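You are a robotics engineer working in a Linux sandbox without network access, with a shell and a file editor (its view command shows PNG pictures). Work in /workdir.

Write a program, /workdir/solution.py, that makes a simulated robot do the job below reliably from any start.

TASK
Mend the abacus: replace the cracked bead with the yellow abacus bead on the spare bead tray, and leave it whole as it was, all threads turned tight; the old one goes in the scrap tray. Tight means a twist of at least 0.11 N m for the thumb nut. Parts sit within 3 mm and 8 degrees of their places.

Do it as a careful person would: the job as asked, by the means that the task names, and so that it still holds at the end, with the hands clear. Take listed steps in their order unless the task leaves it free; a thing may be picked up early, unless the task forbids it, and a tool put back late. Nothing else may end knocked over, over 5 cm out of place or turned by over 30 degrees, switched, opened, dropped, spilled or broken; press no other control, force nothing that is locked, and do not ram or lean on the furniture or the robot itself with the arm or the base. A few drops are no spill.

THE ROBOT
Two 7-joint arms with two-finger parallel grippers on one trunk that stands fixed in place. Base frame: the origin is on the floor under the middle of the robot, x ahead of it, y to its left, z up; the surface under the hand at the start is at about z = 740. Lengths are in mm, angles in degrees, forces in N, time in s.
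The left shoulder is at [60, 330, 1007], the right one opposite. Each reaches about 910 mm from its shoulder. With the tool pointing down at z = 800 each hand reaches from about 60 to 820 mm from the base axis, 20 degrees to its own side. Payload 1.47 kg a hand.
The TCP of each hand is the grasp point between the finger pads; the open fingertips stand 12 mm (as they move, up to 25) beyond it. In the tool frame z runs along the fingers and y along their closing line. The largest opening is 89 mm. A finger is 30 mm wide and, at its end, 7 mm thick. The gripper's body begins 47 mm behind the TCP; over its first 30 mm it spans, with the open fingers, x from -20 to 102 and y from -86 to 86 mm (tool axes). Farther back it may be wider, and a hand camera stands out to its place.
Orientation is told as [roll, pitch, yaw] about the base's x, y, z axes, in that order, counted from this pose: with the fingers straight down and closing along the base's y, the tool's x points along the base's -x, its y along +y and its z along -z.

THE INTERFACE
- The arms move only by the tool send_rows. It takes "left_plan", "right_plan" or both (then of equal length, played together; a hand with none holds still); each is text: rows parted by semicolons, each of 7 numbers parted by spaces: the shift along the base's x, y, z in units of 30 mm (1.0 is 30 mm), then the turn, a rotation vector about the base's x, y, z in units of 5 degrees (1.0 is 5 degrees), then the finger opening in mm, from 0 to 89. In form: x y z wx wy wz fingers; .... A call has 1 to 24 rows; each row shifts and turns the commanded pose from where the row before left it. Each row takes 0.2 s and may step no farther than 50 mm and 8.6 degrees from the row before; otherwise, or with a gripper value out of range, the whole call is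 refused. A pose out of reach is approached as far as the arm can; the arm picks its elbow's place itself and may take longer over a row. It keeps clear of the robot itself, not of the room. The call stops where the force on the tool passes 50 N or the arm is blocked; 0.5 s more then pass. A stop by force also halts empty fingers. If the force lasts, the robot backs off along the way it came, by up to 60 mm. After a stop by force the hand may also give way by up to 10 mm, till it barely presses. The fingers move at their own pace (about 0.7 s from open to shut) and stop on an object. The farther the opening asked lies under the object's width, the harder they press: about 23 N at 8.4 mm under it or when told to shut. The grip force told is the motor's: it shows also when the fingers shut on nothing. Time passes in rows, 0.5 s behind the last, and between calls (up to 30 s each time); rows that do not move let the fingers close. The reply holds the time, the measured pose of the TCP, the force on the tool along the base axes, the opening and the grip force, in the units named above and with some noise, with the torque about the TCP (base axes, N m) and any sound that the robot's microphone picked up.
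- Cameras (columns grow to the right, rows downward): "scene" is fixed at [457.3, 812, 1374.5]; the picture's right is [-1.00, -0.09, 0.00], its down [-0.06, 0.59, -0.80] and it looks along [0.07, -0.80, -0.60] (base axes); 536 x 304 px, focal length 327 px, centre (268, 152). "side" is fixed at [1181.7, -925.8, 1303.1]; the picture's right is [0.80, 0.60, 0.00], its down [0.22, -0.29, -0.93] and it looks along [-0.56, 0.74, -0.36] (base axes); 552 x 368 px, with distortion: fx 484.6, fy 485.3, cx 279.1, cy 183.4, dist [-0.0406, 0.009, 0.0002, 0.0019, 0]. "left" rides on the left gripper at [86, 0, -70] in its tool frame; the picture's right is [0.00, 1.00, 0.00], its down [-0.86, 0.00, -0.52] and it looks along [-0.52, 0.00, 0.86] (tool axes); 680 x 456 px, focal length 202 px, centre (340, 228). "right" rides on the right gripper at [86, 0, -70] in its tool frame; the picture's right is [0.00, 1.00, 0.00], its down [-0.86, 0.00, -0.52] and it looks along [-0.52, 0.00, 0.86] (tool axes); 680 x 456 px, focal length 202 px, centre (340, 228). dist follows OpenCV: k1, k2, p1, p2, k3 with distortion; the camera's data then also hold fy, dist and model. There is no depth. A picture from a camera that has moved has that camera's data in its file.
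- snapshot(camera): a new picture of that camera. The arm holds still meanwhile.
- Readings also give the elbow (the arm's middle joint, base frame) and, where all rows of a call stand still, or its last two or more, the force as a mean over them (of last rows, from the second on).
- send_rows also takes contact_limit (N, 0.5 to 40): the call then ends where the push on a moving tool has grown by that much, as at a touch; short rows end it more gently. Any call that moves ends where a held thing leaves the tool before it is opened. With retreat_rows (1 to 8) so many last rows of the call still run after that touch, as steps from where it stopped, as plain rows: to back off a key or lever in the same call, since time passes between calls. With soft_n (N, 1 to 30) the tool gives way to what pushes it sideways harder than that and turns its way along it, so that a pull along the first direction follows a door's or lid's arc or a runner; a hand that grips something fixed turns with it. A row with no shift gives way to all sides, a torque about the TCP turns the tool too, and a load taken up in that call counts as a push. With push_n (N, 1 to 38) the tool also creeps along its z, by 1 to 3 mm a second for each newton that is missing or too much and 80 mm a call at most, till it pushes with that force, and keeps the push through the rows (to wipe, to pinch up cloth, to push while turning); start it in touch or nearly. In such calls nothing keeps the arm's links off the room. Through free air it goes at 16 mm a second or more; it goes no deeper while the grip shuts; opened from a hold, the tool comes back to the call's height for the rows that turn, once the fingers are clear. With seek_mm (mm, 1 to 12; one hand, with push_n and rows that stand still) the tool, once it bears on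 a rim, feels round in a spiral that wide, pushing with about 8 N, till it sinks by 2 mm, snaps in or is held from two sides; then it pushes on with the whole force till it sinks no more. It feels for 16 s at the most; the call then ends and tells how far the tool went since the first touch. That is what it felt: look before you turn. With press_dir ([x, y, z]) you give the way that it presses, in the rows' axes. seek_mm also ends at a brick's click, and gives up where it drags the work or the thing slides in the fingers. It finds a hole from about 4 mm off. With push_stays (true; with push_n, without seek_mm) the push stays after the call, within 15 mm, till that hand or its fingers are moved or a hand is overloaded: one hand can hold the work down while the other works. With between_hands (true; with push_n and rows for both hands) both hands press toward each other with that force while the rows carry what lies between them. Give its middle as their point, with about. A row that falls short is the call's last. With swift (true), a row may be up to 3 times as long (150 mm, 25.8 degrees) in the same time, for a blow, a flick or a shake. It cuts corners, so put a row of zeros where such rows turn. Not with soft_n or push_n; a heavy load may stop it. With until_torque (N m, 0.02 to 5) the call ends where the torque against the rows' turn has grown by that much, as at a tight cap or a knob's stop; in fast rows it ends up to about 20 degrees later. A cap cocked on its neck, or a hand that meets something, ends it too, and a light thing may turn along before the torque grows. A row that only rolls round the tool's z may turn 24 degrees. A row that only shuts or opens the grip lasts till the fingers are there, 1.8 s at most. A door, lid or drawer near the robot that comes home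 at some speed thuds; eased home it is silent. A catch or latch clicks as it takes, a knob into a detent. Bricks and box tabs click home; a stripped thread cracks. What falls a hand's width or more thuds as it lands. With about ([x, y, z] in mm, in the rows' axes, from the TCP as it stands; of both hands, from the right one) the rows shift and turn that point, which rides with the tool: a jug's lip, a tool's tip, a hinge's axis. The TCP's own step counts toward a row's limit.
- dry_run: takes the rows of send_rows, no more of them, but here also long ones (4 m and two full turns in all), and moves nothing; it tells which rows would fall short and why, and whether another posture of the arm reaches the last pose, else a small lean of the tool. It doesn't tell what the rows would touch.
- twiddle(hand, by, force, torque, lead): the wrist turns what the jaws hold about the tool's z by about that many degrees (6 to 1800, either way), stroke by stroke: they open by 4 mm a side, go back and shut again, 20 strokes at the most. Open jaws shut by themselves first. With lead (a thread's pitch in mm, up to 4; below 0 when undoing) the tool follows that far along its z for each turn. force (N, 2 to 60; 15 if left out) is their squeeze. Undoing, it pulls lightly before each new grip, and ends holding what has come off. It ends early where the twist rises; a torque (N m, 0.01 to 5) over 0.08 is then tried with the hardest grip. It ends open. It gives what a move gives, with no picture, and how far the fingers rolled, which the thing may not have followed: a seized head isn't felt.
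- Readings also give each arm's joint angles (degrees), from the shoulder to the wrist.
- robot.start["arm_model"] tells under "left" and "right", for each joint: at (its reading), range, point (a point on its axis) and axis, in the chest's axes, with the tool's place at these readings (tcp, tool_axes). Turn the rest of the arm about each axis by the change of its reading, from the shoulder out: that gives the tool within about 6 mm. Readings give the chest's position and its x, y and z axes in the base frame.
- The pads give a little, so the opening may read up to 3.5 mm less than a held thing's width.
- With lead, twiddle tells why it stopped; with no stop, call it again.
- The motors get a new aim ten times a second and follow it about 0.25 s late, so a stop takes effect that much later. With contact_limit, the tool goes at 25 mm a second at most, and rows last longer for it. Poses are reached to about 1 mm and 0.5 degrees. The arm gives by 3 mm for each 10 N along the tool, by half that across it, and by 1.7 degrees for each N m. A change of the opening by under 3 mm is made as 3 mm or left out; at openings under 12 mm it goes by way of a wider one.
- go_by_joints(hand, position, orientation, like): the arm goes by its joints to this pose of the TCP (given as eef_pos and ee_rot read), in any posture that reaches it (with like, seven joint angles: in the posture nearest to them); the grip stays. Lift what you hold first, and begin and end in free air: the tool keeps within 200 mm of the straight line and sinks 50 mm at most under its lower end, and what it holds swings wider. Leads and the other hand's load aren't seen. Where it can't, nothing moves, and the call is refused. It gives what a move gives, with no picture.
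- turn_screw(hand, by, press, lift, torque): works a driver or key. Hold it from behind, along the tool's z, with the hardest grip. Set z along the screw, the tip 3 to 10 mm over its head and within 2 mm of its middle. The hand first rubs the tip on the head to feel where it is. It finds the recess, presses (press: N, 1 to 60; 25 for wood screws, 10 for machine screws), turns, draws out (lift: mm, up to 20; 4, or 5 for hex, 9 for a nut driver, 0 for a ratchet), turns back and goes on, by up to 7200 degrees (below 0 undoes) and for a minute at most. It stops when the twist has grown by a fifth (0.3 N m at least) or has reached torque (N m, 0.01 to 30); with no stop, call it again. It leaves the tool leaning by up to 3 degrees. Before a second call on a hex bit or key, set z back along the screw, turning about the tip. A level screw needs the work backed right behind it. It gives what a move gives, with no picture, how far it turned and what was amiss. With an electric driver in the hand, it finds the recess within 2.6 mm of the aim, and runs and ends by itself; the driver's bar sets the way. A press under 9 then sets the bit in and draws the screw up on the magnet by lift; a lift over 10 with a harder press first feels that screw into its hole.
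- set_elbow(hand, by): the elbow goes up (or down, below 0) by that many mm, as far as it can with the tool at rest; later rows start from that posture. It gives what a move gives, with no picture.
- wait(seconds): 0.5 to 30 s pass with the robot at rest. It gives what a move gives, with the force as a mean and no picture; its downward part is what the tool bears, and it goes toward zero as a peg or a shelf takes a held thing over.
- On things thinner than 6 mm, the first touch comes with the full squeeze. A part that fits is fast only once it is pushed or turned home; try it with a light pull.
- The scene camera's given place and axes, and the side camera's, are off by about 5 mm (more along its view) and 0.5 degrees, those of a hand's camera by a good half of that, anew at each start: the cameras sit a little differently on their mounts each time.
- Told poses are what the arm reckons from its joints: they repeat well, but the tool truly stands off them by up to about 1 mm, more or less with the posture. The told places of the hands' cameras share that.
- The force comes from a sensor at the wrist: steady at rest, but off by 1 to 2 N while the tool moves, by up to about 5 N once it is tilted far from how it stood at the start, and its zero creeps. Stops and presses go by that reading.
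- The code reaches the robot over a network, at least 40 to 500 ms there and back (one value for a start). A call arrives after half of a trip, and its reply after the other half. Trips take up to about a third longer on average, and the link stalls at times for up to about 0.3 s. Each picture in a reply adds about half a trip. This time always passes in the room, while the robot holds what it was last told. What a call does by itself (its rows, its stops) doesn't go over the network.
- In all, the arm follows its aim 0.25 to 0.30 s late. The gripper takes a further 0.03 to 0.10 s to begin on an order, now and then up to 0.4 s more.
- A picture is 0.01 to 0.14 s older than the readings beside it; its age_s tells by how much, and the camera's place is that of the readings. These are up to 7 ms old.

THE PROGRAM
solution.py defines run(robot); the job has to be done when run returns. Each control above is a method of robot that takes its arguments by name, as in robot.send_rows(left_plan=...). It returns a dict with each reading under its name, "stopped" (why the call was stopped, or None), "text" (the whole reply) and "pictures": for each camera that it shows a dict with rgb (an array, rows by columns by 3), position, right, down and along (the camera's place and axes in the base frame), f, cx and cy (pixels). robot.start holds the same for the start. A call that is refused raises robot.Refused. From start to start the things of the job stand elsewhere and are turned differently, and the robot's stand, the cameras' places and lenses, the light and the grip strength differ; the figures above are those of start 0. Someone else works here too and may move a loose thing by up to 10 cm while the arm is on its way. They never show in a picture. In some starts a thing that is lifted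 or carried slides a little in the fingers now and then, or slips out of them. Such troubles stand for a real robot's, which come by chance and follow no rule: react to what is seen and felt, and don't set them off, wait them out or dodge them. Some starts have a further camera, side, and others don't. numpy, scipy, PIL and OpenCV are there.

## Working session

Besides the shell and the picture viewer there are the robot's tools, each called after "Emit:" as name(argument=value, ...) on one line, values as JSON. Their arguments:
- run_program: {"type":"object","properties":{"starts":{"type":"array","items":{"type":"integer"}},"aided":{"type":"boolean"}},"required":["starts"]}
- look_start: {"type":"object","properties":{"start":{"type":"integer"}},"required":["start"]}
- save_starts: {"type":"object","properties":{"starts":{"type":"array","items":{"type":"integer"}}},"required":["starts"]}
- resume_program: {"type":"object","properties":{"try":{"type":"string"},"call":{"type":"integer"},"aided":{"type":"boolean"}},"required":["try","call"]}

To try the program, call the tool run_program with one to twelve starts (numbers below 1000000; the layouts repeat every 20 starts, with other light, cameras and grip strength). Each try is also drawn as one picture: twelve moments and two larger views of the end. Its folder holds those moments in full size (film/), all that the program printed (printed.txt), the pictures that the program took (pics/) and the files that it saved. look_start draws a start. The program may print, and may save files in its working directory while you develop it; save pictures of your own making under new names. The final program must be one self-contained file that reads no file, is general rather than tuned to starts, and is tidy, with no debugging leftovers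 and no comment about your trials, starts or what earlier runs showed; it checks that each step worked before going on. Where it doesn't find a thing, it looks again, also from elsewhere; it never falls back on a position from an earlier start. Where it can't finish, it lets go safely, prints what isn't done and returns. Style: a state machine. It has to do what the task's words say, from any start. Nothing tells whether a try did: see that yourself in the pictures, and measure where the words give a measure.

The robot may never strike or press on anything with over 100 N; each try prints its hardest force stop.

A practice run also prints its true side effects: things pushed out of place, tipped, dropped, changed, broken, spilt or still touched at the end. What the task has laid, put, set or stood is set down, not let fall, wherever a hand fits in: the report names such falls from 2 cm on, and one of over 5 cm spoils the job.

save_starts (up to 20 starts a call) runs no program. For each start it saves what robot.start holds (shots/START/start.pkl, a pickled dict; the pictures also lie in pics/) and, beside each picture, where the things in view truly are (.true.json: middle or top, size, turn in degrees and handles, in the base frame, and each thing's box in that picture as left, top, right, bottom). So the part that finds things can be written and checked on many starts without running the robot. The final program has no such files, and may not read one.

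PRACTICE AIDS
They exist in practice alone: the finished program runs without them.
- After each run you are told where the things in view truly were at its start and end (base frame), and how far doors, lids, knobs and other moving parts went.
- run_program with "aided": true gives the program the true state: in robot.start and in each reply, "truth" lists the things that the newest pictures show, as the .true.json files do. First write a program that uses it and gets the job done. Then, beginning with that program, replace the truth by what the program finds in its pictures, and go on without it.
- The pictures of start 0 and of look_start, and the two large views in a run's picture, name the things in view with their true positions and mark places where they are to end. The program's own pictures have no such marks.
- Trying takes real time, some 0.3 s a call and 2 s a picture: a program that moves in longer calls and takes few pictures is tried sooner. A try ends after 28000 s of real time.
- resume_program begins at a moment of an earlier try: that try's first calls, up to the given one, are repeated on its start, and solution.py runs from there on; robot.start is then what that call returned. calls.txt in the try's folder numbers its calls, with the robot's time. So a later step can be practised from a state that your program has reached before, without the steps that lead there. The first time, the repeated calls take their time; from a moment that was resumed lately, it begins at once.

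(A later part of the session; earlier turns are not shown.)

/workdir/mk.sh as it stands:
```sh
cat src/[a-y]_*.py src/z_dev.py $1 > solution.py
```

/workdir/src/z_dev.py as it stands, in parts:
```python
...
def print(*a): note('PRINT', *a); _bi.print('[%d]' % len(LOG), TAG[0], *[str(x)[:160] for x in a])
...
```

```bash
cd /workdir && cat src/b_view.py src/c_find.py; sh mk.sh x0.py; python3 -c "import solution; print('ok')"
```

```text
# ---------------------------------------------------------------- pictures

def ramp(value, low, high):
    return np.clip((value - low) / (high - low), 0, 1)


def sample(image, pixels, outside=0.0):
    flat = np.clip(pixels.reshape(-1, 2), -9, 9999).astype(np.float32)
    count = len(flat)
    flat = np.vstack([flat, np.zeros((-count % 512 or 512 * (not count), 2), np.float32)]).reshape(-1, 512, 2)
    values = cv2.remap(image, flat, None, cv2.INTER_LINEAR, borderMode=cv2.BORDER_CONSTANT, borderValue=outside)
    return values.reshape(-1, *image.shape[2:])[:count].reshape(pixels.shape[:-1] + image.shape[2:])


def hidden_by(planes, eye, points, margin):
    """Which points have this convex solid, grown by margin, between themselves and the eye."""
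    start = planes[:, :3] @ eye + planes[:, 3] - np.reshape(margin, (-1, 1))
    slope = (points - eye) @ planes[:, :3].T
    slope[np.abs(slope) < 1e-9] = 1e-9
    cross = -start / slope
    enter = np.where(slope < 0, cross, 0).max(axis=1)
    leave = np.where(slope > 0, cross, 1).min(axis=1)
    return enter < np.minimum(leave, 1)


WOOD = np.array([190.0, 160.0, 117.0], np.float32)


def balanced(rgb):
    """Scaled so that the table has the same colour in every picture."""
    pixels = rgb[::3, ::3]
    r, g, b = cv2.split(pixels + 1)
    wood = (g > 70) & (r > 1.02 * g) & (r < 1.4 * g) & (g > 1.12 * b) & (g < 1.8 * b)
    return rgb * WOOD / np.median(pixels[wood], axis=0) if wood.mean() > 0.08 else rgb


class View:
    """A picture and its camera.  That of a hand also knows the tool, and how the camera sits on its mount."""

    def __init__(self, picture, mount=np.zeros(6), tool=None, gap=89.0):
        self.rgb = cv2.GaussianBlur(np.asarray(picture['rgb'], np.float32), (0, 0), 0.6)
        if tool is not None:
            self.rgb = balanced(self.rgb)
        self.told = Pose(picture['position'], np.column_stack([picture[k] for k in ('right', 'down', 'along')]))
        self.focal = np.array([picture['f'], picture.get('fy', picture['f'])], float)
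        self.centre = np.array([picture['cx'], picture['cy']], float) - 0.5
        self.dist = picture.get('dist')
        self.mount, self.tool, self.gap = mount, tool, gap
        self.colours = {}

    @property
    def camera(self):
        return self.told.nudged(self.mount)

    @cached_property
    def hand(self):
        return hand_shape(self.gap) if self.tool is not None else []

    def project(self, points, camera=None):
        """Pixels of points; what lies behind the camera lands outside the picture."""
        local = (camera or self.camera).inverse()(points)
        plane = local[..., :2] / np.maximum(local[..., 2:], 1.0)
        seen = (local[..., 2:] > 5) & (np.abs(plane).max(axis=-1, keepdims=True) < 2.5)
        if self.dist is not None:
            k1, k2, p1, p2 = self.dist[:4]
            x, y = plane[..., 0], plane[..., 1]
            r2 = x * x + y * y
            radial = 1 + k1 * r2 + k2 * r2 * r2
            plane = np.stack([x * radial + 2 * p1 * x * y + p2 * (r2 + 2 * x * x),
                              y * radial + p1 * (r2 + 2 * y * y) + 2 * p2 * x * y], axis=-1)
        return np.where(seen, self.centre + self.focal * plane, -999.0)

    def inside(self, pixels, border=1):
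        height, width = self.rgb.shape[:2]
        return (pixels.min(axis=-1) > border) & (pixels[..., 0] < width - 1 - border) \
            & (pixels[..., 1] < height - 1 - border)

    def shows(self, points, covers=()):
        """Which points are in the picture, and behind neither the hand nor the covers."""
        shown = self.inside(self.project(points), 3)
        for solids, placement in list(covers) + ([(self.hand, self.tool)] if self.hand else []):
            local, margin = placement.inverse(), 7.0 if solids is self.hand else 4.0
            for solid in solids:
                shown[shown] = ~hidden_by(solid.planes, local(self.camera.p), local(points[shown]), margin)
        return shown

    def colour(self, name):
        """How much each pixel looks like that colour, from 0 to 1."""
        if name not in self.colours:
            r, g, b = cv2.split(self.rgb + 4)
            top, low = np.maximum(np.maximum(r, g), b), np.minimum(np.minimum(r, g), b)
            self.colours[name] = {
                'red': lambda: ramp(r / np.maximum(g, b), 1.6, 2.2),
                'green': lambda: ramp(g / np.maximum(r, b), 1.08, 1.35),
                'blue': lambda: ramp(b / np.maximum(r, g), 1.1, 1.45),
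                'yellow': lambda: ramp(g / b, 1.8, 2.5) * ramp(g / r, 0.6, 0.7) * ramp(g / r, 1.1, 1.0),
                'black': lambda: ramp(top, 130, 70) * ramp(top / low, 1.9, 1.5),
                'pale': lambda: ramp(g / b, 1.25, 1.15) * ramp(top, 50, 80),
                'warm': lambda: ramp(g / b, 1.15, 1.25),
                'grey': lambda: ramp(top / low, 1.4, 1.25),
                'wood': lambda: ramp(np.abs(r / g - 1.16), 0.15, 0.09) * ramp(np.abs(g / b - 1.33), 0.29, 0.23)
                * ramp(g, 50, 70),
            }[name]().astype(np.float32)
        return self.colours[name]


# ---------------------------------------------------------------- fitting models to edges

def along_line(points, pixels, spacing=3.0):
    """Evenly spaced points on a polyline, with its normals in the picture."""
    steps = np.diff(pixels, axis=0)
    lengths = np.linalg.norm(steps, axis=1) + 1e-9
    ends = np.cumsum(lengths)
    count = int(ends[-1] / spacing)
    marks = (np.arange(count) + 0.5) * ends[-1] / max(count, 1)
    i = np.searchsorted(ends, marks)
    share = 1 - (ends[i] - marks) / lengths[i]
    return points[i] + share[:, None] * (points[i + 1] - points[i]), steps[i, ::-1] * [1, -1] / lengths[i, None]


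class Edges:
    """The visible edge points of a placed model, and the picture's edges that run beside them."""
    STEP = 0.5

    def __init__(self, view, shape, pose, span, covers=()):
        self.view = view
        self.points, self.normals, owners = self.outline(shape, pose)
        eye, world = view.camera.p, pose(self.points)
        self.pixels = view.project(world)
        keep = view.inside(self.pixels, 4)
        others = list(covers) + ([(view.hand, view.tool)] if view.hand else [])
        for solids, placement in [(shape, pose)] + others:
            local = placement.inverse()
            for index, solid in enumerate(solids):
                margin = np.where(owners[keep] == index, -0.3, 0.6) if solids is shape else 1.5
                keep[keep] = ~hidden_by(solid.planes, local(eye), local(world[keep]), margin)
        self.points, self.normals, self.pixels = self.points[keep], self.normals[keep], self.pixels[keep]
        self.owners = owners[keep]
        self.offsets = np.arange(-span - 0.5, span + 0.6, self.STEP)
        self.contrast, self.strength = self.profiles(np.array([str(solid.colour) for solid in shape])[self.owners])

    def outline(self, shape, pose):
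        found = [(np.zeros((0, 3)), np.zeros((0, 2)), np.zeros(0, int))]
        for index, solid in enumerate(shape):
            lines = solid.lines
            if solid.colour:
                pixels = self.view.project(pose(solid.corners))
                hull = cv2.convexHull(pixels.astype(np.float32), returnPoints=False).ravel()
                lines = [solid.corners[np.append(hull, hull[0])]] if pixels.min() > -900 else []
            for line in lines:
                if len(line) == 2:
                    line = np.linspace(line[0], line[1], 12)
                pixels = self.view.project(pose(line))
                seen = pixels[:, 0] > -900
                if seen.sum() > 1:
                    points, normals = along_line(line[seen], pixels[seen])
                    found.append((points, normals, np.full(len(points), index)))
        return (np.concatenate(column) for column in zip(*found))

    def profiles(self, colours):
        """The contrast across each edge point, and how much it speaks for the model's edge (0 to 1)."""
        tangents = self.normals[:, ::-1] * [1, -1]
        across = lambda offsets: self.pixels[:, None] + offsets[:, None] * self.normals[:, None]
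        slope = sum(sample(self.view.rgb, across(self.offsets + 0.5) + side * tangents[:, None])
                    - sample(self.view.rgb, across(self.offsets - 0.5) + side * tangents[:, None])
                    for side in (-1, 0, 1)) / 3
        contrast = np.linalg.norm(slope, axis=-1) * self.view.inside(across(self.offsets), 2)
        strength = contrast ** 2 / (contrast ** 2 + 8.0 ** 2)
        for name in set(colours) - {'any', 'None'}:
            mine, image = colours == name, self.view.colour(name)
            drop = sample(image, across(self.offsets - 2)[mine]) - sample(image, across(self.offsets + 2)[mine])
            strength[mine] *= ramp(drop, 0.1, 0.4)
        return contrast, strength

    def moved(self, pose, camera=None):
        """How far the edge points lie off their first places, across the edges, with the model at pose."""
        return ((self.view.project(pose(self.points), camera) - self.pixels) * self.normals).sum(axis=1)

    @cached_property
    def peaks(self):
        """Offsets and strengths of the ridges of contrast."""
        left, mid, right = self.contrast[:, :-2], self.contrast[:, 1:-1], self.contrast[:, 2:]
        ridge = (mid >= left) & (mid > right)
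        shift = 0.5 * (right - left) / np.where(ridge, 2 * mid - left - right, 1e9)
        sharp = mid / np.maximum(self.contrast.max(axis=1, keepdims=True), 1e-6)
        return self.offsets[1:-1] + self.STEP * shift, self.strength[:, 1:-1] * ridge * np.sqrt(sharp)

    def nearest(self, moved, width):
        """The likeliest picture edge for each point: how far off it lies, and its weight."""
        offsets, strength = self.peaks
        miss = offsets - moved[:, None]
        weight = strength / (1 + (miss / width) ** 2) ** 2
        best = np.arange(len(moved)), weight.argmax(axis=1)
        return miss[best], weight[best]

    def agreement(self):
        """For each point, whether the picture has an edge there."""
        miss, weight = self.nearest(np.zeros(len(self.points)), 1.0)
        return (np.abs(miss) < 1.0) & (weight > 0.12)


def capture(views, shape, pose, reach, swing, covers=(), axes=(0, 1, 5)):
    """The best of all poses within reach (mm, along two axes) and swing (degrees, about one) of the given one."""
    radius = max(np.abs(solid.corners[:, :2]).max() for solid in shape)
    shifts = np.linspace(-reach, reach, 21)
    grid = np.stack(np.meshgrid(shifts, shifts, np.linspace(-swing, swing, 13 if swing else 1)), -1).reshape(-1, 3)
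    score = np.zeros(len(grid))
    for view in views:
        scale = view.focal[0] / max(np.linalg.norm(view.camera.p - pose.p) - 150, 90)
        edges = Edges(view, shape, pose, int(min(30, 3 + scale * (reach + radius * np.radians(swing)))), covers)
        rates = np.array([edges.moved(pose.nudged(np.eye(6)[axis])) for axis in axes])
        offsets, strength = edges.peaks
        if not len(offsets):
            continue
        spread = max(1.5, scale * reach / 10) / Edges.STEP
        ridges = cv2.GaussianBlur(strength.astype(np.float32), (0, 0), spread, sigmaY=1e-3)
        bins = np.rint((grid @ rates - edges.offsets[1]) / Edges.STEP).astype(int)
        score += ridges[np.arange(len(ridges)), np.clip(bins, 0, ridges.shape[1] - 1)].sum(axis=1)
    return pose.nudged(grid[score.argmax()] @ np.eye(6)[list(axes)]) if score.any() else pose


def settle(edge_sets, place, doubt, start=None, widths=(2.0, 1.5, 1.0, 0.7, 0.5, 0.5)):
    """Robust least squares over the edge points.  place(values, view) gives the model's pose and the camera's;
    doubt is the spread that the values are expected to have round zero."""
    values = np.zeros(len(doubt)) if start is None else np.array(start, float)
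    free = np.flatnonzero(doubt)
    for width in widths:
        normal, gradient = np.diag(4.0 / doubt[free] ** 2), -4.0 * values[free] / doubt[free] ** 2
        for edges in edge_sets:
            moved = edges.moved(*place(values, edges.view))
            rates = np.array([edges.moved(*place(values + 0.01 * np.eye(len(values))[axis], edges.view)) - moved
                              for axis in free]) / 0.01
            miss, weight = edges.nearest(moved, width)
            normal += (rates * weight) @ rates.T
            gradient += (rates * weight) @ miss
        values[free] += np.linalg.solve(normal, gradient)
    return values


def fit(views, shape, pose, doubt, covers=()):
    """Refine a pose that is nearly right.  Also tells what share of the model's edges the pictures show."""
    values, doubt = np.zeros(6), np.array(doubt, float)
    for span in (5, 3):
        edge_sets = [Edges(view, shape, pose.nudged(values), span, covers) for view in views]
        values = settle(edge_sets, lambda step, view: (pose.nudged(step), None), doubt, values)
    pose = pose.nudged(values)
    return pose, support(views, shape, pose, covers)


def support(views, shape, pose, covers=()):
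    agree = np.concatenate([Edges(view, shape, pose, 2, covers).agreement() for view in views])
    return agree.sum() / max(len(agree), 8)


def calibrate(views, shape, pose):
    """Find how a hand's camera sits on its mount, from several views of one thing.  None if they disagree."""
    own = [fit([view], shape, capture([view], shape, pose, 8, 3), (5, 5, 3, 1, 1, 3)) for view in views]
    edge_sets = [Edges(view, shape, found, 2) for view, (found, share) in zip(views, own) if share > 0.5]
    if len(edge_sets) < 4:
        return None
    place = lambda values, view: (pose.nudged(values[:6]), view.told.nudged(values[6:]))
    doubt = np.array([20, 20, 1, 0, 0, 10, 4, 4, 4, 0.6, 0.6, 0.6])
    values = settle(edge_sets, place, doubt, widths=(20, 10, 5, 3, 2, 1, 0.7))
    for _ in range(2):
        for view in views:
            view.mount = values[6:]
        values = settle([Edges(view, shape, pose.nudged(values[:6]), 3) for view in views], place, doubt, values)
    pose = pose.nudged(values[:6])
    if min(support([view], shape, pose) for view in views) < 0.5:
        return None
    return values[6:], pose


# ---------------------------------------------------------------- finding things

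class Grid:
    """Cells on the table, as a picture whose columns follow x and whose rows follow y."""

    def __init__(self, xs, ys, cell):
        self.origin, self.cell = np.array([xs[0], ys[0]], float), cell
        self.xy = np.stack(np.meshgrid(np.arange(*xs, cell), np.arange(*ys, cell)), axis=-1).astype(float)

    @staticmethod
    def around(point, reach, cell):
        return Grid((point[0] - reach, point[0] + reach), (point[1] - reach, point[1] + reach), cell)

    def points(self, z):
        return np.dstack([self.xy, np.full(self.xy.shape[:2], z)])

    def read(self, layer, points, outside=0.0):
        return sample(layer, (np.asarray(points)[..., :2] - self.origin) / self.cell, outside)

    def slid(self, layer, vector):
        """What the layer holds at that offset from each cell."""
        return self.read(layer, self.xy + vector[:2])

    def blurred(self, layer, width):
        return cv2.GaussianBlur(layer.astype(np.float32), (0, 0), width / self.cell)

    def ring(self, inner, outer):
        steps = np.arange(-int(outer / self.cell), int(outer / self.cell) + 1) * self.cell
        radius = np.hypot(*np.meshgrid(steps, steps))
        return ((radius >= inner) & (radius <= outer)).astype(np.uint8)

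    def ring_mean(self, layer, inner, outer):
        ring = self.ring(inner, outer).astype(np.float32)
        return cv2.filter2D(layer.astype(np.float32), -1, ring / ring.sum(), borderType=cv2.BORDER_CONSTANT)

    def paint(self, layer, points, value):
        """Fill the outline of these points."""
        cells = np.rint((points[:, :2] - self.origin) / self.cell).astype(np.int32)
        cv2.fillConvexPoly(layer, cv2.convexHull(cells), value)

    def peaks(self, score_at, yaws, least, spacing):
        """Up to four poses on the table at which the score peaks, the best first."""
        best, best_yaw = np.zeros(self.xy.shape[:2], np.float32), np.zeros(self.xy.shape[:2])
        for yaw in yaws:
            score = score_at(yaw)
            best_yaw[score > best] = yaw
            best = np.maximum(best, score)
        poses = []
        while len(poses) < 4 and best.max() > least:
            point = self.xy.reshape(-1, 2)[best.argmax()]
            poses.append(Pose.upright(at_height(point, TABLE), best_yaw.flat[best.argmax()]))
            best[np.linalg.norm(self.xy - point, axis=-1) < spacing] = 0
        return poses


def search_abacus(views):
    """Rough poses of the abacus, from its three coloured stacks of beads."""
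    grid = Grid((150, 950), (-550, 550), 5.0)
    stacks = []
    for colour, levels in (('blue', (35, 60, 85)), ('yellow', (35, 50, 70)), ('green', (35, 60, 85))):
        stacks.append([grid.blurred(np.mean([sample(view.colour(colour), view.project(grid.points(TABLE + z)))
                                             for z in levels], axis=0), 7.5) for view in views])

    def score_at(yaw):
        step = towards(yaw + 90) * ROD_PITCH
        return sum(np.cbrt(np.maximum(grid.slid(blue, step) - blue / 2, 0) * yellow
                           * np.maximum(grid.slid(green, -step) - green / 2, 0))
                   for blue, yellow, green in zip(*stacks))

    return grid.peaks(score_at, np.arange(-180, 180, 5.0), 0.12, 60)


def search_round(view, grid, covers, colour, radius, level):
    """Rough places of a round thing of that colour, which is widest at that level."""
    points = grid.points(level)
    layer = sample(view.colour(colour), view.project(points)) * view.shows(points, covers)
    score = grid.ring_mean(layer, 0, radius) - 2 * grid.ring_mean(layer, 1.5 * radius, 2 * radius)
    return grid.peaks(lambda yaw: score, [0.0], 0.45, 1.6 * radius)


def search_bar(view, grid, covers, colour):
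    """Rough poses of a bar of that colour, from its five dark holes, which also match a hole or two further on."""
    points = grid.points(TABLE + BAR_HEIGHT)
    pixels, shown = view.project(points), view.shows(points, covers)
    light = sample(view.rgb, pixels).mean(axis=-1)
    holes = grid.blurred(ramp(light / (cv2.erode(light, grid.ring(9, 11)) + 1), 0.97, 0.85) * shown, 1.2)
    face = grid.ring_mean(sample(view.colour(colour), pixels) * shown, 0, 8)

    def score_at(yaw):
        along = towards(yaw + 90)
        return np.mean([grid.slid(holes, y * along) for y in (-POST_Y, -ROD_PITCH, 0, ROD_PITCH, POST_Y)], axis=0) \
            * np.mean([grid.slid(face - holes, y * along) for y in (-72, -25, 25, 72)], axis=0)

    return [pose.nudged([0, slip, 0, 0, 0, 0]) for pose in grid.peaks(score_at, np.arange(-90, 90, 2.5), 0.3, 70)[:2]
            for slip in (0, -47, 47, -94, 94)]


def search_scrap_tray(view, covers):
    """The middle of the grey tray that stands free on the table, or None.  Its walls are darker than its floor."""
    grid = Grid.around(view.camera.p, 1.1 * (view.camera.p[2] - TABLE), 3.0)
    points = grid.points(TABLE + 15)
    pixels, shown = view.project(points), view.shows(points, covers)
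    grey, wood = (sample(view.colour(colour), pixels) * shown for colour in ('grey', 'wood'))
    light, wood_around = sample(view.rgb, pixels)[..., 1], grid.ring_mean(wood, 80, 100)
    floor, walls = (grid.ring_mean(light, *radii) * wood_around / (grid.ring_mean(light * wood, 80, 100) + 1)
                    for radii in ((0, 35), (45, 57)))
    free = wood_around > 0.8 * grid.ring_mean(shown, 80, 100)
    likely = (grid.ring_mean(shown, 0, 80) > 0.97) & (grid.ring_mean(grey, 0, 45) > 0.55) \
        & (floor > 0.68) & (floor < 1.15) & (walls < 0.88)
    peaks = grid.peaks(lambda yaw: grid.blurred(shown - wood, 32) * free * (walls > 0.45), [0.0], 0.65, 100)
    return next((pose.p for pose in peaks if grid.read(likely.astype(np.float32), pose.p) > 0.5), None)


class TableMap:
    """How high things stand on the table, as far as the hands' cameras tell."""
    LOW, TALL, ABACUS = 30, 75, 198

    def __init__(self):
        self.grid = Grid((150, 1050), (-750, 1000), 4.0)
        self.height = np.full(self.grid.xy.shape[:2], self.TALL, np.uint8)
        self.votes_for_table = np.zeros(self.height.shape)

    def update(self, view, abacus, covers, parts):
        """Enter what a view shows; the abacus and the known parts are left out."""
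        points = self.grid.points(TABLE)
        near = np.linalg.norm(self.grid.xy - view.camera.p[:2], axis=-1) < 1.2 * (view.camera.p[2] - TABLE)
        shown, open_air = np.zeros_like(near), np.zeros_like(near)
        shown[near] = view.shows(points[near], covers)
        shown = cv2.erode(shown.astype(np.uint8), np.ones((5, 5))) > 0
        open_air[shown] = view.shows(points[shown], parts)
        pixels = view.project(points)
        light = self.grid.blurred(np.log(sample(view.rgb, pixels) + 6), 2.5)
        edge = np.hypot(*(cv2.Sobel(light, -1, *order) for order in ((1, 0), (0, 1)))).max(axis=-1) > 0.8
        foreign = sample(view.colour('wood'), pixels) < 0.5
        tall = cv2.morphologyEx((foreign & (sample(view.colour('pale'), pixels) < 0.5)).astype(np.uint8),
                                cv2.MORPH_OPEN, np.ones((3, 3))) > 0
        busy = (edge | foreign) & ~(cv2.dilate((shown & ~open_air).astype(np.uint8), np.ones((5, 5))) > 0)
        _, labels, sizes, _ = cv2.connectedComponentsWithStats(busy.astype(np.uint8))
        busy &= sizes[labels, cv2.CC_STAT_AREA] > 25
        self.height[shown] = (busy * np.where(tall, self.TALL, self.LOW))[shown]
        self.votes_for_table[shown] += np.where(busy, -2, 1)[shown]
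        self.grid.paint(self.height, abacus(box_corners((-56, 56), (-126, 126), (0,))), 0)

    def table_top(self):
        """The outline of the wide stretches of bare wood."""
        bare = cv2.morphologyEx((self.votes_for_table > 0).astype(np.uint8), cv2.MORPH_OPEN, np.ones((13, 13)))
        _, labels, sizes, _ = cv2.connectedComponentsWithStats(bare)
        wide = (bare > 0) & (sizes[labels, cv2.CC_STAT_AREA] > 1500)
        top = np.zeros_like(self.height)
        if wide.any():
            self.grid.paint(top, self.grid.xy[wide], 1)
        return top

    def room(self, abacus, outlines, tray=None):
        """The free space between the things seen, the abacus and the outlines; a tray at that point is left out."""
        grid, top = self.grid, self.table_top()
        height = self.height * cv2.erode(top, np.ones((5, 5)))
        if tray is not None:
            height[(np.linalg.norm(grid.xy - tray[:2], axis=-1) < 95) & (height == self.LOW)] = 0
        for outline in outlines:
            grid.paint(height, outline, self.LOW)
        if abacus is not None:
            grid.paint(height, abacus(box_corners((-46, 46), (-118, 118), (0,))), self.ABACUS)
        distance = lambda free: cv2.distanceTransform(free.astype(np.uint8), cv2.DIST_L2, 5).clip(0, 99) * grid.cell
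        return Room(grid, distance(top), {level: distance(height < level)
                                          for level in (self.LOW, self.TALL, self.ABACUS)})


class Room:
    """Distances to the table's edge, and to the things that reach each level."""

    def __init__(self, grid, to_edge, to_things):
        self.grid, self.to_edge, self.to_things = grid, to_edge, to_things

    def clearance(self, points, places):
        """For each place, how far these points, set down there, stay from all things that reach their height."""
        least = np.full(len(places), 99.0)
        for level, distance in self.to_things.items():
            low = points[points[:, 2] < level + 6]
            if len(low):
                least = np.minimum(least, self.grid.read(distance, places[:, None] + low, 99.0).min(axis=1))
        return least

    def inland(self, points, places):
        """For each place, how far these points stay from the table's edge."""
        return self.grid.read(self.to_edge, places[:, None] + points).min(axis=1)
ok
```

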